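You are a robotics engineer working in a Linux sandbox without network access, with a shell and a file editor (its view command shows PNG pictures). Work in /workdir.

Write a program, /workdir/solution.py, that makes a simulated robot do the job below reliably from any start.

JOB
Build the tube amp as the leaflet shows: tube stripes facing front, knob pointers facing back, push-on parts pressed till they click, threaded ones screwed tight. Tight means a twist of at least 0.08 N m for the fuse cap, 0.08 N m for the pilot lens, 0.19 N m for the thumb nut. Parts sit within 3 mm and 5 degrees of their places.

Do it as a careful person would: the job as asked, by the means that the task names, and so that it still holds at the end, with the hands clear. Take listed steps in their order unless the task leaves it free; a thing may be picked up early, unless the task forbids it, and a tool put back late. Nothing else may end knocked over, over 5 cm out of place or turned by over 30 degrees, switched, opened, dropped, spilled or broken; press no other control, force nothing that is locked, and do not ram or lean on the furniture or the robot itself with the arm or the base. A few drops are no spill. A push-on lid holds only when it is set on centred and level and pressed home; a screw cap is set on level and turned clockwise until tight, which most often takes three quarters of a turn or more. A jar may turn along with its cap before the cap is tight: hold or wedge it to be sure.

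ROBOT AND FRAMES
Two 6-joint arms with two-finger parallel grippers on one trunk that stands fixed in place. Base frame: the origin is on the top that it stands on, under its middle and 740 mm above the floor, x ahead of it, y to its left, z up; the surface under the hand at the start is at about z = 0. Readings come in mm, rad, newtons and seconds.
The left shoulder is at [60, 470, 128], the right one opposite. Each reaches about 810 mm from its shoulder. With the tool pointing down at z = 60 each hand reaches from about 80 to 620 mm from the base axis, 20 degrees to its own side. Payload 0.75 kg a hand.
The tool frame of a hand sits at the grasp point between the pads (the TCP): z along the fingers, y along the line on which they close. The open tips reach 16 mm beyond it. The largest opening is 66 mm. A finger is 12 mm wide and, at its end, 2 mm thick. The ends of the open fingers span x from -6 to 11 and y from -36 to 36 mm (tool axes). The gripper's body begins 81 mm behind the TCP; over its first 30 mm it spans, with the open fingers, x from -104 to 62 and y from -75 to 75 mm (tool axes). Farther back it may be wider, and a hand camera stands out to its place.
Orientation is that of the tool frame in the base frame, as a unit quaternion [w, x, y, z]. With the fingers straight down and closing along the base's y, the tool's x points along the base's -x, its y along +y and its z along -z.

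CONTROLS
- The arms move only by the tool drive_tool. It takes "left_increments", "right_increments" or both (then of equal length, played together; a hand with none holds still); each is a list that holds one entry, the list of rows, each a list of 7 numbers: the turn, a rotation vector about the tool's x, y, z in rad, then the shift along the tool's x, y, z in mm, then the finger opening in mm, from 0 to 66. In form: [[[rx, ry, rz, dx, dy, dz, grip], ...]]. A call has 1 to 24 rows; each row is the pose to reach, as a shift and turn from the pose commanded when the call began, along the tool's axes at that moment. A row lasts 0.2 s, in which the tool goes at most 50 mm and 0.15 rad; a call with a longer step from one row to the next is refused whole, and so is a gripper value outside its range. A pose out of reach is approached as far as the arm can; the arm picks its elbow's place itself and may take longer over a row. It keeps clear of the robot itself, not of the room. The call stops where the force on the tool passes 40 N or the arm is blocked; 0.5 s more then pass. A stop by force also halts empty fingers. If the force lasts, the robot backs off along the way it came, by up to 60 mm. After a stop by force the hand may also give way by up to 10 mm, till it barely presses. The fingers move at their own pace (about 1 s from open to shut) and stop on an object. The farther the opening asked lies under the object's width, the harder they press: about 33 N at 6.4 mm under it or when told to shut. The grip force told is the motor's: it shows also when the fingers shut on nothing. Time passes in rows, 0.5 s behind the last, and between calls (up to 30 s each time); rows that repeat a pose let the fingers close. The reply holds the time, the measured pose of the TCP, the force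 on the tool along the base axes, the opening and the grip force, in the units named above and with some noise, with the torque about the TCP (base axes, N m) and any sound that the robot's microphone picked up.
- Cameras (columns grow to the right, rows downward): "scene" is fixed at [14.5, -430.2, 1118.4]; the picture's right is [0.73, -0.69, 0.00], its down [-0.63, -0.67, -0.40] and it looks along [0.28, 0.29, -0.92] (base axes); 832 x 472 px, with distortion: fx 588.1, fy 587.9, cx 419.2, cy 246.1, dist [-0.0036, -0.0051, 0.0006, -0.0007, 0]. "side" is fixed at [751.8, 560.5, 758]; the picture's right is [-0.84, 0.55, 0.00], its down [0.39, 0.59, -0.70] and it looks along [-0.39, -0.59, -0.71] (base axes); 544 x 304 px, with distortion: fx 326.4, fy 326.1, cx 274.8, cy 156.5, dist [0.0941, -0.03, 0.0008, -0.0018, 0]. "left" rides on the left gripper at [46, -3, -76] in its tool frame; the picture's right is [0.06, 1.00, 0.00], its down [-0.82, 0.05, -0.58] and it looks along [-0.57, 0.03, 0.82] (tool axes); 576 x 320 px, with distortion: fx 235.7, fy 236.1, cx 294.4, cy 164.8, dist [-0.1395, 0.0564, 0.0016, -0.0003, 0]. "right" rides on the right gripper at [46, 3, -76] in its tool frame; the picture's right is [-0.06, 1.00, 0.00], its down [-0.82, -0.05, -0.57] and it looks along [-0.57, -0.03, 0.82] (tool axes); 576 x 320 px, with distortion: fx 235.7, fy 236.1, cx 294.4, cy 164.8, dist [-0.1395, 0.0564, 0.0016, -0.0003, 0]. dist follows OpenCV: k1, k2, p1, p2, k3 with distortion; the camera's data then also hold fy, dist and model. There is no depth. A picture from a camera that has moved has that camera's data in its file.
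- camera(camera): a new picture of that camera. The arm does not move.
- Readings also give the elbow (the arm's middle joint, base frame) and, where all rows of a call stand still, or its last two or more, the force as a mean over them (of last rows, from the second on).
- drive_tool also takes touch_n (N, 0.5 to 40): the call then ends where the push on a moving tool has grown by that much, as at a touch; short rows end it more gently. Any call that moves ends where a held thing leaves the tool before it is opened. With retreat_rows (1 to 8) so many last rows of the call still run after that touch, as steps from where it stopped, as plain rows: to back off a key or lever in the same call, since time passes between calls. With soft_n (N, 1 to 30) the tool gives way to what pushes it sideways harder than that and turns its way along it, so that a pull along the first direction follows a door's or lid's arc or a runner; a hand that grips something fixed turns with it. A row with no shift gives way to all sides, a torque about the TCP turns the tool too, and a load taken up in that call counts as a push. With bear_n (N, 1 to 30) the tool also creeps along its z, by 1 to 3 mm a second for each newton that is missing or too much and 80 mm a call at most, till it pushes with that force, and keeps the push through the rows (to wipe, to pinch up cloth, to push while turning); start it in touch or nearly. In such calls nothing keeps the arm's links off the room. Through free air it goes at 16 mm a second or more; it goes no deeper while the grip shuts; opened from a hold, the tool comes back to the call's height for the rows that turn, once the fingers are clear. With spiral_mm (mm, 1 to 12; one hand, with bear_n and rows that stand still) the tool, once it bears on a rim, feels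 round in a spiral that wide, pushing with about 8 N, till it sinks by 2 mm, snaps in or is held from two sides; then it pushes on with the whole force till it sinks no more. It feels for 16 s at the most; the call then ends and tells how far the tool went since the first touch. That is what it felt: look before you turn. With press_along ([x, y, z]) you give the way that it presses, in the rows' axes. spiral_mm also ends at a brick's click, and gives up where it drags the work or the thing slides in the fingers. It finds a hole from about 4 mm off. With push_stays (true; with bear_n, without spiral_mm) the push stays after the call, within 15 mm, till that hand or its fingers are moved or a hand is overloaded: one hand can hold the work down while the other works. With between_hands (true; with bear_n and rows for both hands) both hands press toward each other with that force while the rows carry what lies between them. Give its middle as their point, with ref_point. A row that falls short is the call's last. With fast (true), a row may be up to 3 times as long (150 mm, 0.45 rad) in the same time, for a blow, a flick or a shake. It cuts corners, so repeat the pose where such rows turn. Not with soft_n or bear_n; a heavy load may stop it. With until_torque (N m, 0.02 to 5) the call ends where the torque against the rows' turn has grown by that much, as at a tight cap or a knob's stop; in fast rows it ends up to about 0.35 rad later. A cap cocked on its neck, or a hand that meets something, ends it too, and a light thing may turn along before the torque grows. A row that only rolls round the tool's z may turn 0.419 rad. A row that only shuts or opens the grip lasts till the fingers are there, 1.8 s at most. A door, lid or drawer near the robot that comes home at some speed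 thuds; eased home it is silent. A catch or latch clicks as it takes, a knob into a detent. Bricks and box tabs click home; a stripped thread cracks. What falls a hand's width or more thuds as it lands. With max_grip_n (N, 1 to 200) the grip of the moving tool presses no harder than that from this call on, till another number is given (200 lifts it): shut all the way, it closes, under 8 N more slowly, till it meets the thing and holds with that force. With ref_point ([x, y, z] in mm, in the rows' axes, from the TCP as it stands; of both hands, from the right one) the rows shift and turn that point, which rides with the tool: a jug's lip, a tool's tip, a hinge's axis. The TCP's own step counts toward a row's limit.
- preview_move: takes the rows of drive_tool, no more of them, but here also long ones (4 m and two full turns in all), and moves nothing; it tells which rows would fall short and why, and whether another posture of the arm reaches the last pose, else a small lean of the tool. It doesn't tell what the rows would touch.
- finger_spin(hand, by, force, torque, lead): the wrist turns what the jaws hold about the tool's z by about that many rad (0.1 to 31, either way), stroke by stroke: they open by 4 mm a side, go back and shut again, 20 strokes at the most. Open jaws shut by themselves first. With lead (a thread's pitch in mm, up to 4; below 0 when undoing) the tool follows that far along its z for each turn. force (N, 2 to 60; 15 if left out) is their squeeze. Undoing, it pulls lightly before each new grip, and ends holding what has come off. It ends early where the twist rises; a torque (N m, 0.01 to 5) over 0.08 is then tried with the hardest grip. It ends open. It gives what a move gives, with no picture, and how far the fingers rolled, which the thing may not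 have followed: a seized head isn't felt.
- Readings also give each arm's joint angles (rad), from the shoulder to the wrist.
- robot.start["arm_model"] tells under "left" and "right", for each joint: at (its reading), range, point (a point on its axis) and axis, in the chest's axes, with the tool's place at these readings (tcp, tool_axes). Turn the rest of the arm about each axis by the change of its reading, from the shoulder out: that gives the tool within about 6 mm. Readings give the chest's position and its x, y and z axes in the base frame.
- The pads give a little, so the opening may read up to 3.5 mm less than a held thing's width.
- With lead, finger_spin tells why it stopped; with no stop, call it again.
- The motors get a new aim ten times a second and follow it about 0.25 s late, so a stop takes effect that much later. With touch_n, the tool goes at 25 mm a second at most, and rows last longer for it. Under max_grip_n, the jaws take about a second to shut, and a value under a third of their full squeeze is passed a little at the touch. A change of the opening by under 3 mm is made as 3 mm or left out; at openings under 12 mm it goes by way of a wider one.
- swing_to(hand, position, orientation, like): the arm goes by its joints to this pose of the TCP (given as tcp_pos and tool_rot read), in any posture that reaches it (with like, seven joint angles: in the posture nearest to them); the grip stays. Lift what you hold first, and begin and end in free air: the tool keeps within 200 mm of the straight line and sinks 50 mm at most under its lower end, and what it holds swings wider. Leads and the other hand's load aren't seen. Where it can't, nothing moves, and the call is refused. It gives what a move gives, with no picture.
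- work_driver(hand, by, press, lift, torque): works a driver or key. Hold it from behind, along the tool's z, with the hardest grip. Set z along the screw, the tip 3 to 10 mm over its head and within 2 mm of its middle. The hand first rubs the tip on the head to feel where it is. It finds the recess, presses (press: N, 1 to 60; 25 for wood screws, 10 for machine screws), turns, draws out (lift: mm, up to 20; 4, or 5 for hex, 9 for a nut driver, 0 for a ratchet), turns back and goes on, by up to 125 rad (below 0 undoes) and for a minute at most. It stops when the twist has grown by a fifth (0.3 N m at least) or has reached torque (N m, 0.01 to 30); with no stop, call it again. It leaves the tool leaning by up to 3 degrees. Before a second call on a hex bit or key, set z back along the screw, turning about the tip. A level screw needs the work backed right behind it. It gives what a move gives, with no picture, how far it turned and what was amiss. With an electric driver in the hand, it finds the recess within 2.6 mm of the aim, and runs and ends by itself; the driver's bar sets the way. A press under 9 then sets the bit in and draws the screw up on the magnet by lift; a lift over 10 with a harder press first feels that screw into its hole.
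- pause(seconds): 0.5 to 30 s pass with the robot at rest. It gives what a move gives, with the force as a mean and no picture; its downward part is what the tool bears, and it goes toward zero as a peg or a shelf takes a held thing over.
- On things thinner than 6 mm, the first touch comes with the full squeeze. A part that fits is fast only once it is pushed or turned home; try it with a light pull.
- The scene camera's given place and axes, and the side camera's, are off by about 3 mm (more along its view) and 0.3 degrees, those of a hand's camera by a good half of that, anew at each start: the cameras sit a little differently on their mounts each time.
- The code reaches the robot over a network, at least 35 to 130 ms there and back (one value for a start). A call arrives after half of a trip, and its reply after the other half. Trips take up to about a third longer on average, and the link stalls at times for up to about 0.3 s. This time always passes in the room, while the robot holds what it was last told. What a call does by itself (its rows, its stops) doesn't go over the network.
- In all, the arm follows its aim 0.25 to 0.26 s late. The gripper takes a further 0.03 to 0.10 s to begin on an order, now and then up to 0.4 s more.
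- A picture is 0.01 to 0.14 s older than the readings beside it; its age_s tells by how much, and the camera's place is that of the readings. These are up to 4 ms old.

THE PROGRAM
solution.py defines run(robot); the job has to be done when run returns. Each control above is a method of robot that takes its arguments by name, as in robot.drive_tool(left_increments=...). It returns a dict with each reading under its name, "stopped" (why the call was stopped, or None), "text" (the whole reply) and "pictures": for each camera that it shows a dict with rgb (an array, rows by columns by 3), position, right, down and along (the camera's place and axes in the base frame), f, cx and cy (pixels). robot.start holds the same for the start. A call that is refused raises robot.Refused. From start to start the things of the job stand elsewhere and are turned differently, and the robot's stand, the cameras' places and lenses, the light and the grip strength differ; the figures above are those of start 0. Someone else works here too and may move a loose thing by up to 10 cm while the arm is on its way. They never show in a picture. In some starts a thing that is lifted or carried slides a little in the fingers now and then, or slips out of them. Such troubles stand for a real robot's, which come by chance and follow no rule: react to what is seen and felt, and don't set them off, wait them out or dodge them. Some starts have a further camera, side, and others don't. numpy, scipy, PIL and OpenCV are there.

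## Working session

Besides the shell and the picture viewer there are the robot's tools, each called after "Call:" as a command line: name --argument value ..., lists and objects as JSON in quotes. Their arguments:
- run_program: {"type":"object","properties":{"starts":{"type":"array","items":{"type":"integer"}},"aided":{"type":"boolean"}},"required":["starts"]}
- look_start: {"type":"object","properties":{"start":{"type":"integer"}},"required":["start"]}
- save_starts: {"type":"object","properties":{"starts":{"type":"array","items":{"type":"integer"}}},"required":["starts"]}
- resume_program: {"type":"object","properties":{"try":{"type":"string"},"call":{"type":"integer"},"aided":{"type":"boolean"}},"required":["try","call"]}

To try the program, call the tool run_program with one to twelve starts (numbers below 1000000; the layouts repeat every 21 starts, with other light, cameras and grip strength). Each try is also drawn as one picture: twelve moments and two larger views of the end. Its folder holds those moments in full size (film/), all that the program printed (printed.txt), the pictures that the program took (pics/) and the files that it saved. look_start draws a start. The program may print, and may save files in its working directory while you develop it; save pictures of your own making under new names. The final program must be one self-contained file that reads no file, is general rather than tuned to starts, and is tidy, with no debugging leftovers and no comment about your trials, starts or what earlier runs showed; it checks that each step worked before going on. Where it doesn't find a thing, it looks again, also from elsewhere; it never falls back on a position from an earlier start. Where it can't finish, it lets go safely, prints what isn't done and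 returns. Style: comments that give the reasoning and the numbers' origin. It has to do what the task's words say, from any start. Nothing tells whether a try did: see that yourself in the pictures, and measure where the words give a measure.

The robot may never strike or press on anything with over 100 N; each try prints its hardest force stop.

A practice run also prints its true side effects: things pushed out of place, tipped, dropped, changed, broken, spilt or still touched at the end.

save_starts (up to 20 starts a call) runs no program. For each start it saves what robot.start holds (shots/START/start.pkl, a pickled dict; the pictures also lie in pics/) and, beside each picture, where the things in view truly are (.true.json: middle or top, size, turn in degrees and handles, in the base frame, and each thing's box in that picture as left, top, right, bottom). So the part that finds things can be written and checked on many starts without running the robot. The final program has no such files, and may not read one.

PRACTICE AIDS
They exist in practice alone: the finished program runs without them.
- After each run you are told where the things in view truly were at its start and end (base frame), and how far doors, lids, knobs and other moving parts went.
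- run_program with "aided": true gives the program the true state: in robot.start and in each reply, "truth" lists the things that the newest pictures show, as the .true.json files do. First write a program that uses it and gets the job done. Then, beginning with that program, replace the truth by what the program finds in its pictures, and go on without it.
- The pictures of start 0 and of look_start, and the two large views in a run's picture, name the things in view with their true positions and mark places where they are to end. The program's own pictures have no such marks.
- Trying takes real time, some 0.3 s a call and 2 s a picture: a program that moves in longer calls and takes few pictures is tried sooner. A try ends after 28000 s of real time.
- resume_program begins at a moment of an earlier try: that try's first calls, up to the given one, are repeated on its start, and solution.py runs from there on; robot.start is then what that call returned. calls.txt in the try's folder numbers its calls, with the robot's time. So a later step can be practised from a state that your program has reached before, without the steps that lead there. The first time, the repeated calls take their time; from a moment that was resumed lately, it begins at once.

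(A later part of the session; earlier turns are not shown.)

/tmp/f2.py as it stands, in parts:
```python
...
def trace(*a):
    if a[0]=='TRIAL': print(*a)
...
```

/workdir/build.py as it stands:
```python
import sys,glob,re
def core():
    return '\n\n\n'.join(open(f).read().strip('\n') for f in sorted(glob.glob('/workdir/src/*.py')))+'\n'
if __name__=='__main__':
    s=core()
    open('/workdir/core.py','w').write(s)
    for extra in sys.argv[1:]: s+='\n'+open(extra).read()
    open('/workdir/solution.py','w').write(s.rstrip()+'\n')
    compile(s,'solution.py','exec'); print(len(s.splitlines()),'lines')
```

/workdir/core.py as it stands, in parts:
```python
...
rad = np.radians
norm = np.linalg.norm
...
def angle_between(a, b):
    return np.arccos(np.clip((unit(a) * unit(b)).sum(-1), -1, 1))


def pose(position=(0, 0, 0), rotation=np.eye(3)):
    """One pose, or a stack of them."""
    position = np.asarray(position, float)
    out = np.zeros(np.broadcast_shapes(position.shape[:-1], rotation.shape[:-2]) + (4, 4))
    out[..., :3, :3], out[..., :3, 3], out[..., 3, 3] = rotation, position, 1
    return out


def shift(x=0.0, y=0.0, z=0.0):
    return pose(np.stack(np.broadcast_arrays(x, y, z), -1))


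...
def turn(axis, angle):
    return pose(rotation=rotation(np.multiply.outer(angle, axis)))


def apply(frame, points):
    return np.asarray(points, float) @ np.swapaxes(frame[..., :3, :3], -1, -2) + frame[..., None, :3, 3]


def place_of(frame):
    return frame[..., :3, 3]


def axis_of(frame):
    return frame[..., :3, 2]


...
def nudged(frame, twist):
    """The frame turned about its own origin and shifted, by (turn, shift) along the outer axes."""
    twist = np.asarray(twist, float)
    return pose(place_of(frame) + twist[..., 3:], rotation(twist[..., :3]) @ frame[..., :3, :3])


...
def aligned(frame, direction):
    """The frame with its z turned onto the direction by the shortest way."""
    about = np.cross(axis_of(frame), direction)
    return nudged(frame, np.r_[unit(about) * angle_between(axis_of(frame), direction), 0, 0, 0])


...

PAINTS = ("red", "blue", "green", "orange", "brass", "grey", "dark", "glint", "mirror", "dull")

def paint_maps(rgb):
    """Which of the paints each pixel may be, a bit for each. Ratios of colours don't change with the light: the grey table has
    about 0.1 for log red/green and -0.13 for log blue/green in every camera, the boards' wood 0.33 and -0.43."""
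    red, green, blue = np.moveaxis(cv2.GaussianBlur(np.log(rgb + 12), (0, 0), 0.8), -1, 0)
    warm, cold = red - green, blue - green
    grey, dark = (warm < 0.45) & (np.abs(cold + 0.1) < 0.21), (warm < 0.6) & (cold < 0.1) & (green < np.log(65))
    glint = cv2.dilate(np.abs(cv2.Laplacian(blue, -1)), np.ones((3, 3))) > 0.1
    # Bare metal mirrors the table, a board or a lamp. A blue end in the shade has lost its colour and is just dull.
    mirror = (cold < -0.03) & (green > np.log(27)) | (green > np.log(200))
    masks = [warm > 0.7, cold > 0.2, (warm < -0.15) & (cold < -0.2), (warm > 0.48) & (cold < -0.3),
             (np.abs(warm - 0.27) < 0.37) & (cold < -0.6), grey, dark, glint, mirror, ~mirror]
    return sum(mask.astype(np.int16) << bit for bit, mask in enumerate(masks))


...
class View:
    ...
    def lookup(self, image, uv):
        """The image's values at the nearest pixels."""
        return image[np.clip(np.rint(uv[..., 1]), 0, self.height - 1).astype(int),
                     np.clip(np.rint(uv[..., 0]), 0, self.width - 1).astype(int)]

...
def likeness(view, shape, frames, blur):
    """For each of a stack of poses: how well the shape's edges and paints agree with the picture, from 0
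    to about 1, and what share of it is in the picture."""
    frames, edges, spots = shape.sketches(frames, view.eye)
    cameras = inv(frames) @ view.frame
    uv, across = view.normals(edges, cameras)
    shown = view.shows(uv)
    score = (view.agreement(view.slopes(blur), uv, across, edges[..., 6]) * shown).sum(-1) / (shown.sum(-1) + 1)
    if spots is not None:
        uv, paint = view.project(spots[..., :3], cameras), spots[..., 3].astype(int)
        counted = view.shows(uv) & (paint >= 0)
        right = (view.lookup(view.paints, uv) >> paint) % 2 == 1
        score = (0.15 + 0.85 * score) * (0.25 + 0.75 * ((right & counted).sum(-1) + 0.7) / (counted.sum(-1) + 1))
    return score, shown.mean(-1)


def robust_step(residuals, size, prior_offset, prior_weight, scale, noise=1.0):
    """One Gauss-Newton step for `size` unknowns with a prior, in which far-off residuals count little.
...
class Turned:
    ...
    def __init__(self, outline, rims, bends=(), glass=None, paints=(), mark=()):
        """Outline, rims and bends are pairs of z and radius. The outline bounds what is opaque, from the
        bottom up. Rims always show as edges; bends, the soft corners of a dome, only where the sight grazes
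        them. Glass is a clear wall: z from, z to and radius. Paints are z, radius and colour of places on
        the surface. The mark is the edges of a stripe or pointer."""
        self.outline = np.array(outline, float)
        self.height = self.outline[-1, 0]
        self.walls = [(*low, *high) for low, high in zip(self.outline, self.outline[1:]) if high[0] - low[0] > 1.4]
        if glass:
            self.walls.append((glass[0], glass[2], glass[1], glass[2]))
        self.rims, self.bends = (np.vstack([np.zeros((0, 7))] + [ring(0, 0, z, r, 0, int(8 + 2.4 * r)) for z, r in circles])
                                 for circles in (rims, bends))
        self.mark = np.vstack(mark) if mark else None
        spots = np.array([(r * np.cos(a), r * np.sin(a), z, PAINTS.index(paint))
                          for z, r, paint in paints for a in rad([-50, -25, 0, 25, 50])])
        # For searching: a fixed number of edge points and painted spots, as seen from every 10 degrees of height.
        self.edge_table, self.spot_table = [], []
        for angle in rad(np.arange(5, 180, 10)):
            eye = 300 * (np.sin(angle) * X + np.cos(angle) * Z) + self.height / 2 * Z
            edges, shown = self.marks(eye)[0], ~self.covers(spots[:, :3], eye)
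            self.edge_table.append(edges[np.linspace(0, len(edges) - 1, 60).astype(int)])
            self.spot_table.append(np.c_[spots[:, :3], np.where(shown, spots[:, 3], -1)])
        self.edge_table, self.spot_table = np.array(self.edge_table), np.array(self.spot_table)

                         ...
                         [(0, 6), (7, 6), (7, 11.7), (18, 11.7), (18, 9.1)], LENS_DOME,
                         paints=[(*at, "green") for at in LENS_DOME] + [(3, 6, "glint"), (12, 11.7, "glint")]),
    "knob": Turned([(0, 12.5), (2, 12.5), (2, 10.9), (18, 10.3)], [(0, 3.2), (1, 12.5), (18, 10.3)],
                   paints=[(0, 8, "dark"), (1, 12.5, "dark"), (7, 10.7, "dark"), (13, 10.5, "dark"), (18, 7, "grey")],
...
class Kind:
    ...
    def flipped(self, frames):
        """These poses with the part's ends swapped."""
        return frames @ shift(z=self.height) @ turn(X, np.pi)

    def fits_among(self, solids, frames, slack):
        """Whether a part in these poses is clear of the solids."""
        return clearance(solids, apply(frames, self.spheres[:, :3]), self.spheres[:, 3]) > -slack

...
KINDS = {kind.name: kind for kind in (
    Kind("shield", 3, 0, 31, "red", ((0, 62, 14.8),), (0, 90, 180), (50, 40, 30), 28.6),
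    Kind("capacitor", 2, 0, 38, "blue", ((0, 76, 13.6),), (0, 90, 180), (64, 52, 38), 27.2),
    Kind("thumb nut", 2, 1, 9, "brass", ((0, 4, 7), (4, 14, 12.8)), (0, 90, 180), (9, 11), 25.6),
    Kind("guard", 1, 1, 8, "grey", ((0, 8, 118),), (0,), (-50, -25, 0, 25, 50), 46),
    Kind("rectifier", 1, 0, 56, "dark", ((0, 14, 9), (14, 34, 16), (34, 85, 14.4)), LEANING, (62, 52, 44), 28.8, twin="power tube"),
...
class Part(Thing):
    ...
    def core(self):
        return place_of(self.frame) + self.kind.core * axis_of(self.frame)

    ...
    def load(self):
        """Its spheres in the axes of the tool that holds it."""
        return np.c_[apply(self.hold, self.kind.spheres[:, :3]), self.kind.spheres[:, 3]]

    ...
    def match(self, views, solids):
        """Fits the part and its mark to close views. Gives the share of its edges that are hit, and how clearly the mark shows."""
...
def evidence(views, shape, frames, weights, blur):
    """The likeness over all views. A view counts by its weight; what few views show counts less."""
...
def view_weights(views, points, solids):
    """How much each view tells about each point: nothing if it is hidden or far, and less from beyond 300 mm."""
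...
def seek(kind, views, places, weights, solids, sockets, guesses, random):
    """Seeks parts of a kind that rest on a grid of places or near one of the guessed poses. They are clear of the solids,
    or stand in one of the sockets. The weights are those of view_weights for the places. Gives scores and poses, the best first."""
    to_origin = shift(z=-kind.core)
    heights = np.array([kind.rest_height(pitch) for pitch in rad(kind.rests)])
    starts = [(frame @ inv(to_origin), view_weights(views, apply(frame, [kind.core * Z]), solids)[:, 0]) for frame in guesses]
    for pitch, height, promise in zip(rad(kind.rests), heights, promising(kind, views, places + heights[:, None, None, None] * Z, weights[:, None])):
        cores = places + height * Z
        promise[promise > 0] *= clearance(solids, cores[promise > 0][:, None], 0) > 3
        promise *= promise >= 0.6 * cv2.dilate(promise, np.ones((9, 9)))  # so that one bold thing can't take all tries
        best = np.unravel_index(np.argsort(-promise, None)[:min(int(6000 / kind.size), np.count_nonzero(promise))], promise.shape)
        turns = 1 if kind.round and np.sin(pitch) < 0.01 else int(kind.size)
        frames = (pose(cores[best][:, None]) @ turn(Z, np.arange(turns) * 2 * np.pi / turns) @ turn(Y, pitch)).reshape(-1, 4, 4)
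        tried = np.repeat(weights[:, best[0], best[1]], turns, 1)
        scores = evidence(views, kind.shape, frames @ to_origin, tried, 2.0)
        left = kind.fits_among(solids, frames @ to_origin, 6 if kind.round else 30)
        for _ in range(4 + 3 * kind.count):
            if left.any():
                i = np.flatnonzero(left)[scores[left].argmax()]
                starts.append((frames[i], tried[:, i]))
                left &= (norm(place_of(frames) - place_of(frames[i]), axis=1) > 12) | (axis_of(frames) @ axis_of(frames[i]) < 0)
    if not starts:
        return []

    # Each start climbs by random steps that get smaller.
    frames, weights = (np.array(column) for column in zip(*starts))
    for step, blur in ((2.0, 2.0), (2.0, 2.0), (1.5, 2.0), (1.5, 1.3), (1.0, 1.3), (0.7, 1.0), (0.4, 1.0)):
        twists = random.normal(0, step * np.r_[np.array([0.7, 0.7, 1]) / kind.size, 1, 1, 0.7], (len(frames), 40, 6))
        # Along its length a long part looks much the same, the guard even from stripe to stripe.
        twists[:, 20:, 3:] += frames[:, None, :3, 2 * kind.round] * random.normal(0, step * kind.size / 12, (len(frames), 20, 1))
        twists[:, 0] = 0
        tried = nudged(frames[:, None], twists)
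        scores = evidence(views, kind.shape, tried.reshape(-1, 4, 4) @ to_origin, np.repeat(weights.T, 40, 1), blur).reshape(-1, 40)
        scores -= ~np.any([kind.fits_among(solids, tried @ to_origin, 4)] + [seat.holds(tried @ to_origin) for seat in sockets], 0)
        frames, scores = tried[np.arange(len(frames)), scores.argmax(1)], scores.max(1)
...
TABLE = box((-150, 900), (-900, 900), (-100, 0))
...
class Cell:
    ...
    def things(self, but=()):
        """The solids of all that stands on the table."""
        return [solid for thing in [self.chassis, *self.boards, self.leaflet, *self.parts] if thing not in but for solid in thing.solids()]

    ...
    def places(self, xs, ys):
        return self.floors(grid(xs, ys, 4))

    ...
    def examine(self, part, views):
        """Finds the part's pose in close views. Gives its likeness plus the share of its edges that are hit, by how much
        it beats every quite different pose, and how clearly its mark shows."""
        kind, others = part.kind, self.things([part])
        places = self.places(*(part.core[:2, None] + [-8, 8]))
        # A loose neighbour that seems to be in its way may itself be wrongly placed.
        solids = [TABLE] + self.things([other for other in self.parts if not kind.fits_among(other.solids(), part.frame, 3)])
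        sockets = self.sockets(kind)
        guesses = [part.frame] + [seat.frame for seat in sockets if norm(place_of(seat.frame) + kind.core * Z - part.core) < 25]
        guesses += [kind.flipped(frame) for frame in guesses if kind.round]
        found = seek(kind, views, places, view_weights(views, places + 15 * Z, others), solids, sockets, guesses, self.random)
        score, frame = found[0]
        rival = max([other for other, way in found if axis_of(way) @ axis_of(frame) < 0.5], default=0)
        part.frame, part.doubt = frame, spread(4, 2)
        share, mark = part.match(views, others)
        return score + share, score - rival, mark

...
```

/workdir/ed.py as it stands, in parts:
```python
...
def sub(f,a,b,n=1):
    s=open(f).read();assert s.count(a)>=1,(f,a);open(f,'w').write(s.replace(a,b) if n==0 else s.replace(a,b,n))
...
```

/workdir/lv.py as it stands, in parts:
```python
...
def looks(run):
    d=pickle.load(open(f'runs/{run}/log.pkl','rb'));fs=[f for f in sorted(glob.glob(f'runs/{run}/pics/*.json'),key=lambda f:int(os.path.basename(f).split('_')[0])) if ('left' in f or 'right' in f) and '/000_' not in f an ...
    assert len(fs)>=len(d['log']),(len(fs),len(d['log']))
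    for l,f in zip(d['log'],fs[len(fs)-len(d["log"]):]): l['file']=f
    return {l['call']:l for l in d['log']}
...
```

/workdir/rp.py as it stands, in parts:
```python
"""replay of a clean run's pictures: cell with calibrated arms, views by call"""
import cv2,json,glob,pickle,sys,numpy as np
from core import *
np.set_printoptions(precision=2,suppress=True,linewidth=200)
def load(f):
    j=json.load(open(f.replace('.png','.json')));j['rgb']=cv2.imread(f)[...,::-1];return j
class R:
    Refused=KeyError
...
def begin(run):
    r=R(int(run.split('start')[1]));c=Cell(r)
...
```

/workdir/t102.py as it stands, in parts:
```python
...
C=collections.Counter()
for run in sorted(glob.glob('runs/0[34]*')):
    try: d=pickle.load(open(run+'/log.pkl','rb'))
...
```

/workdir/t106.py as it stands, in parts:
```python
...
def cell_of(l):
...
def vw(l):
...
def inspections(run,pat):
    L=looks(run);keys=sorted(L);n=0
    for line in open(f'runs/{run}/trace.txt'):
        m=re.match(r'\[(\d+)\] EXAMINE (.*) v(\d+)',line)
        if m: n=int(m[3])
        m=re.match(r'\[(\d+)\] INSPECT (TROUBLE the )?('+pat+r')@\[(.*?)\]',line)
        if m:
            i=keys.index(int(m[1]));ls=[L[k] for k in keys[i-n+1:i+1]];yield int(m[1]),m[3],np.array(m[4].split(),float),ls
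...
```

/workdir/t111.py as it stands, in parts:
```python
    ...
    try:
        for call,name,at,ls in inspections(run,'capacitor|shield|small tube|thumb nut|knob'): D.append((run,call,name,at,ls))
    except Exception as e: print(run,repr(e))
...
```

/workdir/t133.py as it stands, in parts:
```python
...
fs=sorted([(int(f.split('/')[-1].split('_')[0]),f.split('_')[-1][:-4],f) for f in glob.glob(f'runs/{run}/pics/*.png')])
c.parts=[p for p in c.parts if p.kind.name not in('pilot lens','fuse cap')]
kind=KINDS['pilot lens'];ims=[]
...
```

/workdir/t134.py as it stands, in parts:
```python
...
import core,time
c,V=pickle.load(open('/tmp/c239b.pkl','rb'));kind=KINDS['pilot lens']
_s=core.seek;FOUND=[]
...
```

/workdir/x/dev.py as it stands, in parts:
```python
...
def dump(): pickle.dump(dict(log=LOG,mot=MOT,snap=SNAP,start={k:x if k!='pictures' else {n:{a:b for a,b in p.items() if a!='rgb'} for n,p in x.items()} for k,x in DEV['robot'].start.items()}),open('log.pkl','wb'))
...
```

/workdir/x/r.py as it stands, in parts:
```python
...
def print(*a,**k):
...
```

```bash
cd /workdir && cat t111.py | head -30; cat > t135.py <<'EOF'
# regression set of inspections of lens and fuse
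from t106 import *
import glob
D=[]
for run in sorted(glob.glob('runs/0[34]*')):
    run=run[5:]
    if run[:3] not in('038','039','040','043','044','045','046','047','048'): continue
    try: L=looks(run)
    except Exception as e: print(run,e);continue
    keys=sorted(L);n=0;lines=open(f'runs/{run}/trace.txt').read().split('\n');ex=[]
    for j,line in enumerate(lines):
        m=re.match(r'\[(\d+)\] EXAMINE (.*) v(\d+) \[(.*)\]',line)
        if m: n=int(m[3]);ex.append((m[2],n,m[4]))
        m=re.match(r'\[(\d+)\] INSPECT (TROUBLE the )?(.*?)@\[(.*?)\] ax\[(.*?)\]',line)
        if m:
            if m[3] in('pilot lens','fuse cap','thumb nut','knob') and int(m[1]) in keys:
                i=keys.index(int(m[1]));ls=[L[k] for k in keys[i-n+1:i+1]]
                D.append(dict(run=run,call=int(m[1]),name=m[3],ok=not m[2],at=np.array(m[4].split(),float),ax=np.array(m[5].split(),float)/100,ls=ls,ex=ex))
            ex=[]
pickle.dump(D,open('/tmp/insp2.pkl','wb'))
for name in('pilot lens','fuse cap','thumb nut','knob'):
    print(name,sum(d['name']==name and d['ok'] for d in D),sum(d['name']==name and not d['ok'] for d in D))
for d in D:
    if d['name']=='pilot lens' and (not d['ok'] or len(d['ls'])>2): print(d['run'][2:3]+'_'+d['run'][9:],d['call'],int(d['ok']),d['at'],d['ax'],' '.join(f"{e[0][0]}{e[2].split(',')[0]}" for e in d['ex']))
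EOF
time python3 t135.py
```

```text
# dataset of inspections of cans; profile of edges along the wall
from t106 import *
import glob,os
if __name__=='__main__':
  D=[]
  for d in sorted(glob.glob('runs/04[345]_start*')+glob.glob('runs/040_start*')):
    run=os.path.basename(d)
    try:
        for call,name,at,ls in inspections(run,'capacitor|shield|small tube|thumb nut|knob'): D.append((run,call,name,at,ls))
    except Exception as e: print(run,repr(e))
  pickle.dump(D,open('/tmp/insp.pkl','wb'));print(len(D),{n:sum(d[2]==n for d in D) for n in set(d[2] for d in D)})
pilot lens 171 40
fuse cap 125 11
thumb nut 152 6
knob 213 8
8_151 242 1 [ 408. -405.   20.] [-0.76 -0.65 -0.  ] p108 p106 p109 p109
8_151 265 1 [ 419. -404.   13.] [-0.49 -0.32  0.81] p85 p92 p107 p106
8_151 284 1 [ 489. -407.   14.] [-0.07  0.6   0.8 ] p109 p135
8_151 301 1 [ 489. -402.   10.] [ 0.01 -0.86  0.52] p131 p120 p102 p100
8_151 315 1 [ 490. -411.    5.] [ 0.22 -0.35 -0.91] p79 p104 p110 p100
8_151 326 1 [ 490. -407.   11.] [-0.13  0.58  0.8 ] p119 p117
8_151 406 1 [ 490. -408.   14.] [-0.15  0.67  0.73] p101 p104 p131
8_154 139 0 [ 384. -376.   17.] [-0.05 -0.26 -0.96] p69 p67 f127
8_154 337 0 [ 505. -398.   10.] [ 0.63 -0.15 -0.76] p87 p100 p97 p93
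8_154 358 0 [ 432. -377.   17.] [ 0.23 -0.31 -0.92] p74 p61
8_154 366 1 [ 505. -398.   10.] [ 0.63 -0.14 -0.77] p108 p112
8_154 378 1 [ 505. -398.   10.] [ 0.64 -0.15 -0.76] p100 p104 p100 p102
8_155 141 0 [ 385. -408.   17.] [ 0.04 -0.18 -0.98] p66 p72 f127
8_155 248 0 [ 420. -345.   32.] [ 0.5   0.37 -0.78] p49 p48
8_155 271 0 [ 430. -384.   20.] [ 0.62 -0.48 -0.62] p78 p72
8_155 284 1 [ 497. -312.   12.] [1.   0.08 0.  ] p92 p87 p108 p108
8_155 296 1 [ 496. -312.   12.] [ 1.    0.08 -0.  ] p85 p87 p90 p107
9_172 129 1 [ 405. -403.   21.] [-0.77 -0.63  0.  ] p117 p115 f84
0_180 344 1 [ 420. -404.   26.] [ 0.01 -0.2   0.98] p93 p113
0_191 130 1 [ 407. -352.   20.] [-0.42  0.91  0.  ] p101 p90 p122 f81
3_193 262 1 [ 402. -399.   20.] [-0.7  -0.72 -0.  ] p113 p121
3_196 141 0 [ 387. -373.   19.] [ 0.06 -0.43 -0.9 ] p78 p71 f128
3_196 376 1 [  81. -117.   10.] [ 0.63  0.2  -0.75] p78 p108
3_197 145 0 [ 386. -401.   16.] [ 0.02 -0.21 -0.98] p96 p87 p81 p78 f133
3_197 256 0 [ 427. -343.   29.] [-0.04  0.72 -0.69] p52 p59
3_197 279 0 [ 443. -319.   29.] [-0.01 -0.13 -0.99] p66 p67
3_197 285 0 [ 440. -383.    9.] [ 0.12  0.18 -0.98] p69 p78
3_197 372 1 [ 500. -306.   12.] [ 0.99  0.13 -0.  ] p91 p89 p110
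3_197 400 1 [  96. -115.   13.] [ 0.52 -0.85  0.  ] p98 p109
3_212 250 1 [ 112. -101.   12.] [-0.51 -0.86  0.  ] p115 p112
4_210 133 0 [ 320. -343.   27.] [-0.6   0.46 -0.66] p47 p41 f100
4_210 270 0 [ 428. -353.   28.] [-0.27 -0.07 -0.96] p43 p38
4_217 139 0 [ 383. -374.   17.] [ 0.01  0.12 -0.99] p76 p70 f121
4_217 357 1 [  75. -211.   13.] [ 0.85 -0.53  0.  ] p103 p113
4_219 323 0 [105. 144.   6.] [ 0.43 -0.5  -0.75] p22 p9
4_219 350 0 [233. 245.  14.] [ 0.14  0.69 -0.71] p66 p88 p70
4_219 363 1 [229. 238.  17.] [ 0.29 -0.07 -0.95] p89 p84 p97 p95
4_219 370 0 [224. 235.  21.] [ 0.86  0.35 -0.37] p85 p64
4_219 394 0 [219. 196.  31.] [ 0.58 -0.55 -0.6 ] p80 p40
4_219 402 0 [222. 229.  26.] [ 0.12  0.77 -0.63] p32 p37
4_219 477 1 [ 363. -336.   17.] [ 0.32 -0.5  -0.8 ] p99 p111
4_219 490 1 [ 360. -334.   13.] [ 0.15 -0.18 -0.97] p100 p96 p89 p105
4_219 507 0 [ 351. -322.   23.] [ 0.55 -0.6  -0.59] p74 p65
4_219 530 0 [ 425. -393.   20.] [ 0.12  0.35 -0.93] p77 p59
4_219 582 1 [  82. -245.    4.] [-0.53  0.07 -0.85] p89 p89 p91 p90
4_219 605 1 [  35. -277.    5.] [-0.27  0.03 -0.96] p101 p99 p96 p93
4_219 625 0 [  60. -258.    7.] [-0.18 -0.23 -0.96] p93 p97 p88 p87
4_219 684 0 [156. 109.  10.] [-0.2  -0.01 -0.98] p95 p87 p90 p80
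4_219 789 0 [222. 173.  22.] [ 0.83  0.24 -0.51] p84 p61
4_219 813 0 [358. 306.  25.] [ 0.59  0.6  -0.54] p46 p78
4_219 820 0 [346. 291.  28.] [ 0.04  0.45 -0.89] p54 p46
4_219 895 1 [154. 108.  10.] [-0.27  0.05 -0.96] p83 p88 p88 p93
4_219 908 0 [156. 106.  13.] [ 0.5  -0.64 -0.58] p85 p92 p92 p82
4_219 1014 0 [351.  25.  72.] [ 0.7  -0.19 -0.69] p80 p54
4_219 1025 0 [ 177. -130.   71.] [ 0.06 -0.39 -0.92] p67 p73
4_219 1034 0 [ 184. -133.   69.] [ 0.28 -0.67 -0.68] p82 p72
4_219 1042 0 [ 192. -120.   74.] [ 0.56 -0.4  -0.72] p58 p45
4_219 1064 0 [139.  -4.  69.] [-0.12  0.49 -0.87] p71 p51
4_219 1073 0 [ 174. -188.   59.] [ 0.23  0.23 -0.95] p70 p66
4_219 1155 0 [222. 232.  24.] [ 0.66  0.4  -0.63] p52 p46
4_219 1161 0 [254. 186.  19.] [ 0.57 -0.44 -0.69] p57 p48
4_219 1169 0 [262. 175.  24.] [ 0.21 -0.2  -0.96] p44 p46
4_219 1177 1 [235. 180.  14.] [ 0.18 -0.08 -0.98] p67 p111
4_219 1185 0 [223. 182.  24.] [ 0.73 -0.08 -0.68] p80 p64
4_219 1211 0 [204. 145.  16.] [ 0.48  0.42 -0.77] p30 p36
4_219 1220 0 [235. 164.  24.] [ 0.16  0.77 -0.61] p42 p63
4_219 1288 0 [ 425. -389.   13.] [-0.19  0.08  0.98] p78 p84 p74
4_219 1311 1 [ 300. -335.    9.] [ 0.12 -0.32 -0.94] p94 p100 p94 p103
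4_219 1323 1 [ 301. -335.   12.] [-0.   -0.31 -0.95] p91 p90 p84 p93
4_219 1337 1 [ 331. -390.   16.] [-0.1  -0.02 -0.99] p53 p113
5_219 133 1 [ 494. -382.   12.] [ 0.73 -0.03 -0.68] p90 p111 f98
5_219 273 1 [ 493. -382.   11.] [ 0.65 -0.06 -0.75] p95 p120
5_219 296 1 [  79. -246.   13.] [ 0.47 -0.88 -0.  ] p121 p122
6_235 134 1 [ 407. -397.   20.] [-0.77 -0.64 -0.  ] p107 p119 f86
real	0m7.088s
user	0m6.051s
sys	0m0.356s
```

```bash
cd /workdir && cp core.py /tmp/core_old.py && cat > /tmp/e.py <<'EOF'
import sys; sys.path.insert(0,'/workdir')
from ed import *
sub('src/c_view.py','''"glint", "mirror", "dull")''','''"glint", "mirror", "dull", "bare")''')
sub('src/c_view.py','''    masks = [warm > 0.7, cold > 0.2, (warm < -0.15) & (cold < -0.2), (warm > 0.48) & (cold < -0.3),
             (np.abs(warm - 0.27) < 0.37) & (cold < -0.6), grey, dark, glint, mirror, ~mirror]''','''    dome = (warm < -0.15) & (cold < -0.2)
    masks = [warm > 0.7, cold > 0.2, dome, (warm > 0.48) & (cold < -0.3),
             (np.abs(warm - 0.27) < 0.37) & (cold < -0.6), grey, dark, glint, mirror, ~mirror, ~dome]''')
sub('src/c_view.py','''        right = (view.lookup(view.paints, uv) >> paint) % 2 == 1
        score = (0.15 + 0.85 * score) * (0.25 + 0.75 * ((right & counted).sum(-1) + 0.7) / (counted.sum(-1) + 1))
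''','''        right = (view.lookup(view.paints, uv) >> paint) % 2 == 1
        # Bare metal may have any colour but the dome's: that proves nothing where it holds, and much where it doesn't.
        bare = counted & (paint == PAINTS.index("bare"))
        share = ((right & counted & ~bare).sum(-1) + 0.7) / ((counted & ~bare).sum(-1) + 1)
        score = (0.15 + 0.85 * score) * (0.25 + 0.75 * share) * 0.8 ** (bare & ~right).sum(-1)
''')
sub('src/d_shapes.py','''                          for z, r, paint in paints for a in rad([-50, -25, 0, 25, 50])])''','''                          for z, r, paint in paints for a in rad(np.arange(0, 360, 30) if paint == "bare" else np.arange(-50, 51, 25))])''')
sub('src/d_shapes.py','''[(3, 6, "glint"), (12, 11.7, "glint")]),''','''[(3, 6, "glint"), (12, 11.7, "glint")]
                         + [(0, 4, "bare"), (7, 10, "bare"), (12, 11.7, "bare")]),''')
EOF
python3 /tmp/e.py && python3 build.py && cat > t136.py <<'EOF'
# lens regression: variants of examine
import sys,time,importlib.util
from t106 import *
import core
D=[d for d in pickle.load(open('/tmp/insp2.pkl','rb')) if d['name']==sys.argv[1]]
tag=sys.argv[2];part=int(sys.argv[3])
hard=[d for d in D if (not d['ok'] or len(d['ls'])>2) and not(d['run']=='044_start219' and d['call']>640)];easy=[d for d in D if d['ok'] and len(d['ls'])==2][::6]
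out={}
for d in (hard+easy)[part::2]:
    c=cell_of(d['ls'][-1]);kind=KINDS[d['name']]
    c.parts=[p for p in c.parts if norm(p.core-d['at'])>12]
    for s in c.seats:
        if s.kind is kind: s.fast=False
    V=[vw(l) for l in d['ls']];row=[]
    for n in sorted({2,min(len(V),3),len(V)}):
        p=Part(kind,pose(d['at'])@shift(z=-kind.core));c.parts.append(p);t=time.time();s,lead,_=c.examine(p,V[:n]);c.parts.remove(p)
        row.append((n,s,lead,p.frame,time.time()-t))
    out[d['run'],d['call']]=row
pickle.dump(out,open(f'/tmp/reg_{tag}_{part}.pkl','wb'))
EOF
cat > t137.py <<'EOF'
import pickle,sys,numpy as np
D={(d['run'],d['call']):d for d in pickle.load(open('/tmp/insp2.pkl','rb'))}
R=[{**pickle.load(open(f'/tmp/reg_{t}_0.pkl','rb')),**pickle.load(open(f'/tmp/reg_{t}_1.pkl','rb'))} for t in sys.argv[1:]]
for k in sorted(R[0]):
    d=D[k];s=f"{k[0][2]}_{k[0][9:]} {k[1]:4} {int(d['ok'])} "
    for r in R:
        row=r[k];a=row[-1][3][:3,2];s+=' | '+' '.join(f"{100*x[1]:3.0f}{'' if x[3][:3,2]@a>.9 else '!'}" for x in row).ljust(13)+f" L{100*row[-1][2]:<2.0f} {a[0]:4.1f} {a[1]:4.1f} {a[2]:4.1f}"
    print(s)
for r in R: print('time',np.mean([x[4] for row in r.values() for x in row]),'incons',sum(x[3][:3,2]@row[-1][3][:3,2]<.9 for k,row in r.items() if D[k]['ok'] for x in row))
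EOF
cat > reg.sh <<'EOF'
#!/bin/bash
python3 t136.py "$1" $2 0 & python3 t136.py "$1" $2 1; wait
EOF
chmod +x reg.sh; export OMP_NUM_THREADS=1; cp core.py /tmp/core_new.py; cp /tmp/core_old.py core.py; time ./reg.sh "pilot lens" old; cp /tmp/core_new.py core.py; time ./reg.sh "pilot lens" bare
sed -i 's/places = self.places(\*(part.core\[:2, None\] + \[-8, 8\]))/places = self.floors(grid(*(part.core[:2, None] + [-8, 8]), 2))/' core.py; time ./reg.sh "pilot lens" fine; python3 t137.py old bare fine
```

```text
2410 lines
8_151  124 1  | 118           L13 -0.7 -0.7  0.0 | 112           L10 -0.8 -0.6 -0.0 | 121           L17 -0.8 -0.6  0.0
8_151  242 1  | 110 103 105   L2  -0.8 -0.6  0.0 | 105 107 105   L14 -0.8 -0.7  0.0 | 105 108 107   L12 -0.8 -0.7  0.0
8_151  265 1  | 121 111! 124  L9  -0.9 -0.5  0.1 | 124 105! 115  L6  -0.9 -0.5 -0.0 |  82! 112! 127 L5  -0.9 -0.5  0.1
8_151  284 1  | 116! 117      L1   0.1 -0.4 -0.9 | 102! 109      L17  0.1 -0.0  1.0 | 104! 138      L17 -0.1  0.6  0.8
8_151  301 1  | 129! 105 102  L1   0.0 -0.9  0.5 | 128 104! 121  L2  -0.1  0.7  0.7 | 129! 110  99  L1   0.1 -0.9  0.5
8_151  315 1  | -60! 105 101  L5   0.3 -0.4 -0.8 | -60!  96! 106 L4   0.2 -0.4 -0.9 | -60 102!  96  L3   0.2  0.4  0.9
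8_151  326 1  | 118 116       L7  -0.1  0.6  0.8 | 117 109       L9  -0.1  0.5  0.8 |  86 113       L8  -0.0  0.5  0.9
8_151  406 1  | 123 107! 129  L16 -0.2  0.7  0.7 |  94! 127 127  L17 -0.1  0.7  0.7 | 126 122 131   L20 -0.1  0.7  0.7
8_154  139 0  |  70  68       L6  -0.1 -0.3 -0.9 |  70  68       L6  -0.1 -0.3 -0.9 |  69!  69      L3   0.0  0.0 -1.0
8_154  337 0  |  92!  99  91  L12  0.6 -0.2 -0.8 |  92!  99  91  L12  0.6 -0.2 -0.8 |  87! 103  99  L14  0.6 -0.1 -0.8
8_154  358 0  | 107  88       L16  0.2 -0.4 -0.9 | 107  88       L16  0.2 -0.4 -0.9 | 103 100       L16  0.0 -0.3 -0.9
8_154  366 1  |  97 108       L13  0.6 -0.1 -0.8 |  97 108       L13  0.6 -0.1 -0.8 | 103 107       L15  0.7 -0.1 -0.7
8_154  378 1  |  88! 105 101  L15  0.6 -0.2 -0.8 |  88! 105 101  L15  0.6 -0.2 -0.8 | 103 104 101   L17  0.6 -0.2 -0.8
8_155  141 0  |  62  68       L9   0.1 -0.2 -1.0 |  62  68       L9   0.1 -0.2 -1.0 |  64  69       L11  0.0 -0.1 -1.0
8_155  248 0  |  58!  52      L8   0.1  0.0 -1.0 |  58!  52      L8   0.1  0.0 -1.0 |  60  46       L4  -0.0 -0.0 -1.0
8_155  271 0  | 106  88       L15 -0.1  0.1 -1.0 | 106  88       L15 -0.1  0.1 -1.0 | 106  92       L14  0.2  0.1 -1.0
8_155  284 1  |  87! 100 101  L3   1.0  0.1  0.0 |  89!  98 104  L4   1.0  0.1  0.0 |  96!  91! 110 L8   1.0  0.1  0.0
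8_155  296 1  |  91!  84!  89 L1   0.3  0.3 -0.9 |  88! 102 106  L13  1.0  0.1 -0.0 |  90! 102 102  L7   1.0  0.1 -0.0
8_158  284 1  | 140           L23 -0.0 -0.0  1.0 | 139           L26 -0.0  0.0  1.0 | 137           L27  0.0 -0.0  1.0
8_165  240 1  | 148           L22 -0.0  0.0  1.0 | 147           L33  0.0  0.0  1.0 | 150           L30  0.0  0.0  1.0
9_169  287 1  | 150           L18  0.0  0.0  1.0 | 150           L33  0.0  0.0  1.0 | 149           L33  0.0  0.0  1.0
9_172  129 1  | 111 117       L8  -0.8 -0.6  0.0 | 111 120       L22 -0.8 -0.6  0.0 | 117 115       L18 -0.8 -0.6  0.0
9_172  246 1  | 125           L9  -0.8 -0.7  0.0 | 127           L12 -0.8 -0.6 -0.0 | 126           L8  -0.8 -0.6 -0.0
9_174  242 1  | 127           L9  -0.9  0.5 -0.0 | 127           L11 -0.9  0.5 -0.0 | 125           L8  -0.9  0.5 -0.1
0_178  214 1  | 142           L23  0.1  0.1  1.0 | 142           L39  0.1  0.1  1.0 | 144           L41  0.1  0.0  1.0
0_180  344 1  | 142 146       L26  0.0 -0.0  1.0 | 142 148       L39  0.0 -0.0  1.0 | 140 145       L39  0.0  0.0  1.0
0_185  128 1  | 148           L24  0.0  0.0  1.0 | 147           L22  0.0  0.0  1.0 | 148           L23  0.0  0.0  1.0
0_191  130 1  | 114 119 120   L13 -0.4  0.9  0.0 |  92! 119 119  L23 -0.4  0.9  0.0 |  87! 121 120  L19 -0.4  0.9  0.0
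0_192  123 1  | 149           L21  0.0  0.0  1.0 | 148           L25  0.0  0.0  1.0 | 148           L26  0.0  0.0  1.0
3_193  262 1  | 118 119       L9  -0.7 -0.7  0.0 | 119 117       L14 -0.7 -0.7  0.0 | 120 118       L15 -0.7 -0.7  0.0
3_196  141 0  |  69  77       L12  0.0 -0.3 -1.0 |  69  77       L12  0.0 -0.3 -1.0 |  77!  74      L10  0.1 -0.3 -1.0
3_196  353 1  | 109           L23  0.4 -0.0 -0.9 | 109           L23  0.4 -0.0 -0.9 | 118           L17  0.6 -0.2 -0.8
3_196  376 1  |  86! 107      L13  0.6  0.2 -0.8 |  86! 107      L13  0.6  0.2 -0.8 |  84! 107      L10  0.6  0.2 -0.8
3_197  145 0  |  92!  85!  70 L9   0.0 -0.2 -1.0 |  92!  85!  70 L9   0.0 -0.2 -1.0 |  89  76  76   L11 -0.1  0.1 -1.0
3_197  256 0  |  48!  62      L4   0.3  0.7 -0.7 |  48!  62      L4   0.3  0.7 -0.7 |  55  52       L3   0.3  0.1 -0.9
3_197  279 0  |  72  45       L9  -0.3 -0.5 -0.8 |  72  45       L9  -0.3 -0.5 -0.8 |  60!  45      L6  -0.1 -0.5 -0.9
3_197  285 0  |  74!  81      L16  0.3 -0.3 -0.9 |  74!  81      L16  0.3 -0.3 -0.9 |  80  97       L14  0.0 -0.2 -1.0
3_197  372 1  |  93  95  89   L10  0.0  0.2 -1.0 |  86!  87 111  L19  1.0  0.1 -0.0 |  82! 102 110  L17  1.0  0.1 -0.0
3_197  400 1  |  81! 111      L12  0.5 -0.9 -0.0 |  98 110       L14  0.5 -0.9 -0.0 |  97!  83      L10  0.2 -0.8 -0.5
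3_202  236 1  | 144           L19  0.0  0.0  1.0 | 145           L28  0.0  0.0  1.0 | 143           L32  0.0  0.0  1.0
3_212  250 1  | 116 113       L4  -0.5 -0.9  0.0 | 116 114       L18 -0.5 -0.9  0.0 | 111 111       L17 -0.5 -0.9  0.0
4_210  133 0  |  81  87       L13 -0.3  0.3 -0.9 |  81  87       L13 -0.3  0.3 -0.9 |  88  93       L14 -0.1  0.3 -0.9
4_210  270 0  |  51  41       L2  -0.3  0.0 -1.0 |  51  41       L2  -0.3  0.0 -1.0 |  42  49       L3  -0.1 -0.1 -1.0
4_210  292 1  | 148           L21  0.0 -0.0  1.0 | 147           L27  0.0 -0.0  1.0 | 147           L26  0.0 -0.1  1.0
4_216  226 1  | 110           L10 -0.7 -0.7 -0.1 | 112           L16 -0.7 -0.7 -0.0 | 112           L16 -0.7 -0.7 -0.0
4_217  139 0  |  83!  76      L7   0.1  0.0 -1.0 |  83!  76      L7   0.1  0.0 -1.0 |  80!  75      L5   0.1  0.1 -1.0
4_217  357 1  |  97! 110      L13  0.9 -0.5  0.1 | 113 111       L15  0.9 -0.5  0.1 | 115 115       L15  0.9 -0.5 -0.0
4_219  310 1  | 124           L15  0.5  0.9  0.0 | 125           L15  0.4  0.9 -0.0 | 125           L14  0.5  0.9  0.1
4_219  323 0  |  43!   9      L0   0.5 -0.6 -0.7 |  43!   9      L0   0.5 -0.6 -0.7 |  32!   9      L0  -0.5  0.5  0.7
4_219  350 0  |  74!  89  72  L11  0.6  0.2 -0.8 |  74!  89  72  L11  0.6  0.2 -0.8 |  73!  93!  82 L4   0.2  0.7 -0.7
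4_219  363 1  |  91  80!  86  L12  0.7  0.3 -0.7 |  91  80!  86  L12  0.7  0.3 -0.7 |  92  85!  89  L9   0.7  0.4 -0.6
4_219  370 0  |  77  71       L6   0.4  0.7 -0.6 |  77  71       L6   0.4  0.7 -0.6 |  77  46       L4   0.7  0.4 -0.6
4_219  394 0  |  75  46       L3   0.5 -0.7 -0.6 |  75  46       L3   0.5 -0.7 -0.6 |  80  75       L7   0.6 -0.6 -0.6
4_219  402 0  |  90  55       L2   0.2  0.2 -1.0 |  90  55       L2   0.2  0.2 -1.0 | 110!  64      L2   0.2  0.2 -1.0
4_219  477 1  |  93 100       L20 -0.0 -0.3 -1.0 |  93 100       L20 -0.0 -0.3 -1.0 |  97 106       L1  -0.3 -0.1 -0.9
4_219  490 1  |  98  95  96   L15  0.3 -0.1 -1.0 |  98  95  96   L15  0.3 -0.1 -1.0 | 101!  96  91  L14  0.4 -0.1 -0.9
4_219  507 0  |  87!  89      L0  -0.3 -0.3 -0.9 |  87!  89      L0  -0.3 -0.3 -0.9 |  96  95       L11  0.1 -0.3 -0.9
4_219  530 0  | 125  95       L18  0.2 -0.2 -1.0 | 125  95       L18  0.2 -0.2 -1.0 | 108  94       L18  0.2 -0.2 -0.9
4_219  582 1  |  88  89  90   L10  0.0 -0.2 -1.0 |  88  89  90   L10  0.0 -0.2 -1.0 |  93!  91!  91 L12 -0.4 -0.0 -0.9
4_219  605 1  | 102  97  89   L10 -0.3 -0.2 -0.9 | 102  97  89   L10 -0.3 -0.2 -0.9 | 105  98!  96  L13 -0.2 -0.2 -1.0
4_219  625 0  |  95!  92!  88 L4  -0.1 -0.4 -0.9 |  95!  92!  88 L4  -0.1 -0.4 -0.9 |  92  91  90   L4  -0.2 -0.1 -1.0
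4_221  282 1  | 153           L21 -0.0  0.0  1.0 | 154           L32  0.0  0.0  1.0 | 154           L27  0.0  0.0  1.0
5_219  133 1  |  92! 104      L15  0.7 -0.1 -0.7 |  99! 111      L17  0.7  0.0 -0.7 | 102! 113      L20  0.7  0.0 -0.7
5_219  273 1  |  95! 119      L24  0.7 -0.1 -0.7 |  95! 119      L24  0.7 -0.1 -0.7 |  98! 121      L23  0.7 -0.1 -0.7
5_219  296 1  | 126 121       L6   0.5 -0.9  0.0 | 126 119       L17  0.5 -0.9 -0.0 | 126 121       L14  0.5 -0.9  0.0
5_219  319 1  | 117           L15  0.5  0.9  0.1 | 121           L24  0.5  0.9 -0.0 | 119           L23  0.5  0.9 -0.0
5_225  249 1  | 142           L18 -0.0  0.0  1.0 | 142           L30 -0.0  0.0  1.0 | 140           L21 -0.0  0.0  1.0
5_228  400 1  | 149           L15  0.0  0.0  1.0 | 151           L28  0.0 -0.0  1.0 | 149           L26  0.0 -0.0  1.0
6_231  135 1  | 152           L13  0.0  0.0  1.0 | 155           L34  0.0  0.0  1.0 | 153           L31  0.0  0.0  1.0
6_233  275 1  | 120           L15  0.8 -0.5  0.0 | 117           L17  0.9 -0.5  0.0 | 120           L16  0.9 -0.5  0.1
6_235  134 1  | 109 108       L11 -0.7 -0.7  0.1 | 107 120       L16 -0.8 -0.6  0.1 | 101 119       L11 -0.8 -0.6  0.0
6_236  209 1  | 156           L17  0.0  0.0  1.0 | 158           L26  0.0 -0.0  1.0 | 158           L26  0.0 -0.0  1.0
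7_232  126 1  | 153           L19  0.0  0.0  1.0 | 151           L34  0.0  0.0  1.0 | 152           L35  0.0  0.0  1.0
8_229  131 1  | 140           L17  0.0  0.0  1.0 | 140           L27  0.0  0.0  1.0 | 142           L26 -0.0  0.0  1.0
time 0.9183400444217495 incons 15
time 0.9710688457622395 incons 15
time 1.1580483346552282 incons 19
real	1m9.698s
user	2m14.174s
sys	0m0.467s

real	1m12.411s
user	2m20.997s
sys	0m0.358s

real	1m25.938s
user	2m48.094s
sys	0m0.309s
```

```bash
cd /workdir && python3 build.py && cat > t134.py <<'EOF'
from rp import *
import core,time,itertools
c,V=pickle.load(open('/tmp/c239b.pkl','rb'));kind=KINDS['pilot lens']
for v in V.values():
    v.paints=paint_maps(np.asarray(load(v.file)['rgb'],np.float32))
for ns in ([307,310],[307,310,312],[325,327],[325,327,329],[310,312,329],[307,310,312,325],[307,312,325,327,329]):
  s=''
  for rep in range(4):
    p=Part(kind,pose([497,-316,12])@turn(Y,np.pi)@shift(z=-15));c.parts.append(p);vs=[V[n] for n in ns];t=time.time()
    r=c.examine(p,vs);s+=f" {r[0]:.2f}/{r[1]:.2f}{'' if axis_of(p.frame)@[.99,.16,0]>.9 else '!'}";c.parts.remove(p)
  print(ns,s)
EOF
python3 t134.py; sed -i 's/places = self.places(\*(part.core\[:2, None\] + \[-8, 8\]))/places = self.floors(grid(*(part.core[:2, None] + [-8, 8]), 2))/' core.py;  python3 t134.py; sed -i 's/axis_of(frames) @ axis_of(frames\[i\]) < 0)/axis_of(frames) @ axis_of(frames[i]) < 0.7)/' core.py; python3 t134.py; python3 build.py;  sed -i 's/axis_of(frames) @ axis_of(frames\[i\]) < 0)/axis_of(frames) @ axis_of(frames[i]) < 0.7)/' core.py; python3 t134.py
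```

```text
2410 lines
[307, 310]  0.70/0.06! 0.78/0.01! 0.80/0.07! 0.78/0.09!
[307, 310, 312]  0.71/0.03! 0.71/0.05! 0.84/0.00 0.75/0.02!
[325, 327]  0.84/0.03! 0.73/0.05! 0.80/0.04! 0.93/0.02
[325, 327, 329]  0.88/0.11 0.81/0.01 0.95/0.09 1.00/0.11
[310, 312, 329]  0.89/0.13! 0.93/0.16! 0.91/0.13! 0.90/0.12!
[307, 310, 312, 325]  0.86/0.04 0.76/0.05! 0.88/0.02 0.75/0.06!
[307, 312, 325, 327, 329]  0.92/0.08 0.89/0.05 0.93/0.08 0.79/0.11!
[307, 310]  0.82/0.09! 0.89/0.10! 0.75/0.06! 0.76/0.08!
[307, 310, 312]  0.84/0.13! 0.86/0.11! 0.84/0.12! 0.85/0.11!
[325, 327]  0.86/0.08! 1.10/0.12 0.81/0.07 0.82/0.06!
[325, 327, 329]  0.75/0.06! 0.76/0.08! 0.97/0.09 0.77/0.03!
[310, 312, 329]  0.85/0.15 0.87/0.13! 0.91/0.14! 0.92/0.15!
[307, 310, 312, 325]  0.83/0.11! 0.79/0.06! 0.81/0.07! 0.79/0.09!
[307, 312, 325, 327, 329]  0.90/0.07 0.75/0.08! 0.77/0.08! 0.79/0.06!
[307, 310]  0.78/0.08! 0.87/0.01! 0.78/0.08! 0.72/0.01!
[307, 310, 312]  0.81/0.12! 0.81/0.11! 0.78/0.09! 0.78/0.08!
[325, 327]  0.83/0.05! 0.87/0.08! 0.84/0.09! 0.85/0.07!
[325, 327, 329]  0.97/0.06 0.82/0.07 1.00/0.11 1.01/0.09
[310, 312, 329]  0.90/0.17! 0.93/0.15! 0.90/0.16! 0.91/0.18!
[307, 310, 312, 325]  0.77/0.10! 0.76/0.06! 0.90/0.03 0.82/0.08!
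[307, 312, 325, 327, 329]  0.89/0.05 0.75/0.08! 0.95/0.05 0.98/0.03
2410 lines
[307, 310]  0.77/0.10! 0.78/0.07! 0.77/0.05! 0.72/0.07!
[307, 310, 312]  0.86/0.03 0.77/0.11 0.86/0.04 0.81/0.05
[325, 327]  0.89/0.00 0.80/0.00! 0.89/0.06 0.78/0.03!
[325, 327, 329]  1.01/0.09 0.98/0.07 1.00/0.08 0.83/0.05!
[310, 312, 329]  0.82/0.13! 0.88/0.14! 0.89/0.16! 0.90/0.14!
[307, 310, 312, 325]  0.80/0.05! 0.74/0.01! 0.84/0.03 0.89/0.03
[307, 312, 325, 327, 329]  0.90/0.07 0.91/0.07 0.93/0.10 0.83/0.07
```

```bash
cd /workdir && python3 build.py && cat > t138.py <<'EOF'
from rp import *
import core,time,itertools,inspect as I
c,V=pickle.load(open('/tmp/c239b.pkl','rb'));kind=KINDS['pilot lens']
for v in V.values(): v.paints=paint_maps(np.asarray(load(v.file)['rgb'],np.float32))
src=I.getsource(core.seek)
def variant(*subs):
    s=src
    for a,b in subs: assert a in s,a;s=s.replace(a,b)
    exec(s,core.__dict__)
SEP=('axis_of(frames[i]) < 0)','axis_of(frames[i]) < 0.7)')
NEAR=('axis=1) > 12)','axis=1) > 3)')
BL=('tried, 2.0)','tried, 3.0)')
SCH='((2.0, 2.0), (2.0, 2.0), (1.5, 2.0), (1.5, 1.3), (1.0, 1.3), (0.7, 1.0), (0.4, 1.0))'
LONG=(SCH,'((2.0, 2.0), (2.0, 2.0), (1.5, 2.0), (1.5, 1.3), (1.0, 1.3), (1.0, 1.3),(0.7, 1.3),(0.7, 1.0),(0.7, 1.0), (0.4, 1.0), (0.4, 1.0))')
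NOPROM=('promise >= 0.6 *','promise >= 0.0 *')
F=aligned(pose([498.8,-313.5,11.7]),[.99,.16,0])@shift(z=-15)
sets=([307,310],[307,310,312],[325,327],[325,327,329],[310,312,329],[307,310,312,325],[307,312,325,327,329])
variant()
for ns in sets:
    vs=[V[n] for n in ns];f=F@shift(z=15)
    for st in (1,1,.5,.5,.3,.3):
        t=nudged(f,c.random.normal(0,st*np.r_[.05,.05,.05,1,1,1],(300,6)));t[0]=f;e=evidence(vs,kind.shape,t@shift(z=-15),np.ones((len(vs),300)),1.0);f=t[e.argmax()]
    print(ns,'true optimum',round(e.max(),2),place_of(f),axis_of(f))
for name,subs in dict(base=[],sep=[SEP],sepnear=[SEP,NEAR],sepbl=[SEP,BL],seplong=[SEP,LONG],sepprom=[SEP,NOPROM],all=[SEP,NOPROM,LONG,NEAR]).items():
  variant(*subs);s='';t=time.time()
  for ns in sets:
    ok=0;sc=[]
    for rep in range(4):
        p=Part(kind,pose([497+rep/2,-316+rep,12])@turn(Y,np.pi)@shift(z=-15));vs=[V[n] for n in ns];places=c.places(*(p.core[:2,None]+[-8,8]))
        found=core.seek(kind,vs,places,view_weights(vs,places+15*Z,c.things()),[TABLE]+c.things(),[],[p.frame,kind.flipped(p.frame)],c.random)
        ok+=axis_of(found[0][1])@[.99,.16,0]>.9;sc.append(found[0][0])
    s+=f' {ok}:{np.mean(sc):.2f}'
  print(name.ljust(8),s,round((time.time()-t)/28,2))
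EOF
python3 t138.py
```

```text
2410 lines
[307, 310] true optimum 0.28 [ 498.45 -311.87    8.18] [ 0.98  0.18 -0.08]
[307, 310, 312] true optimum 0.28 [ 498.21 -313.65   11.9 ] [ 0.98  0.17 -0.08]
[325, 327] true optimum 0.42 [ 497.67 -314.7    12.43] [ 0.99  0.09 -0.11]
[325, 327, 329] true optimum 0.35 [ 498.33 -314.26   13.38] [0.99 0.16 0.06]
[310, 312, 329] true optimum 0.23 [ 499.3  -314.29   13.48] [1.   0.05 0.07]
[307, 310, 312, 325] true optimum 0.3 [ 498.71 -313.8    12.61] [0.99 0.15 0.04]
[307, 312, 325, 327, 329] true optimum 0.34 [ 498.57 -313.68   12.38] [0.99 0.15 0.03]
base      0:0.27 2:0.25 0:0.27 2:0.27 0:0.37 1:0.27 2:0.29 0.37
sep       0:0.27 3:0.25 2:0.30 3:0.30 0:0.36 2:0.27 3:0.31 0.49
sepnear   1:0.27 3:0.26 1:0.30 3:0.31 0:0.38 2:0.27 4:0.32 0.77
sepbl     0:0.28 1:0.25 3:0.34 3:0.31 0:0.37 1:0.26 3:0.29 0.5
seplong   0:0.27 1:0.27 3:0.29 4:0.34 0:0.37 2:0.28 3:0.31 0.75
sepprom   0:0.28 0:0.30 4:0.40 4:0.34 0:0.36 3:0.29 4:0.32 0.76
all       0:0.31 0:0.33 4:0.42 4:0.35 0:0.39 0:0.32 4:0.33 1.53
```

```bash
cd /workdir && python3 - <<'EOF'
s=open('t138.py').read()
s=s.replace("F=aligned","SINK=('kind.fits_among(solids, tried @ to_origin, 4)','kind.fits_among(solids, shift(z=-2.5) @ tried @ to_origin, 4)')\nF=aligned")
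s=s.replace("dict(base=[],sep=[SEP],sepnear=[SEP,NEAR],sepbl=[SEP,BL],seplong=[SEP,LONG],sepprom=[SEP,NOPROM],all=[SEP,NOPROM,LONG,NEAR])","dict(sink=[SINK],sepsink=[SEP,SINK],sepprom=[SEP,NOPROM,SINK],all=[SEP,NOPROM,LONG,SINK])")
s=s.replace("s+=f' {ok}:{np.mean(sc):.2f}'","s+=f' {ok}:{np.mean(sc):.2f}({np.degrees(angle_between(axis_of(found[0][1]),np.array([.99,.16,0]))):.0f},{apply(found[0][1],[15*Z])[0,2]:.0f})'")
open('t138.py','w').write(s)
EOF
python3 t138.py | tail -4
```

```text
sink      0:0.27(78,9) 2:0.24(11,10) 0:0.24(69,10) 2:0.28(67,11) 0:0.36(53,8) 1:0.27(37,10) 2:0.28(38,12) 0.36
sepsink   0:0.27(72,11) 3:0.26(17,10) 3:0.29(18,15) 3:0.32(7,12) 0:0.36(50,8) 2:0.27(7,13) 3:0.31(71,11) 0.48
sepprom   0:0.28(37,8) 0:0.28(59,11) 4:0.38(9,13) 4:0.32(5,12) 0:0.36(59,8) 2:0.28(35,10) 4:0.32(8,11) 0.76
all       0:0.29(69,11) 0:0.29(37,8) 4:0.40(7,12) 4:0.34(10,12) 0:0.37(46,8) 4:0.29(7,12) 4:0.33(5,13) 1.12
```

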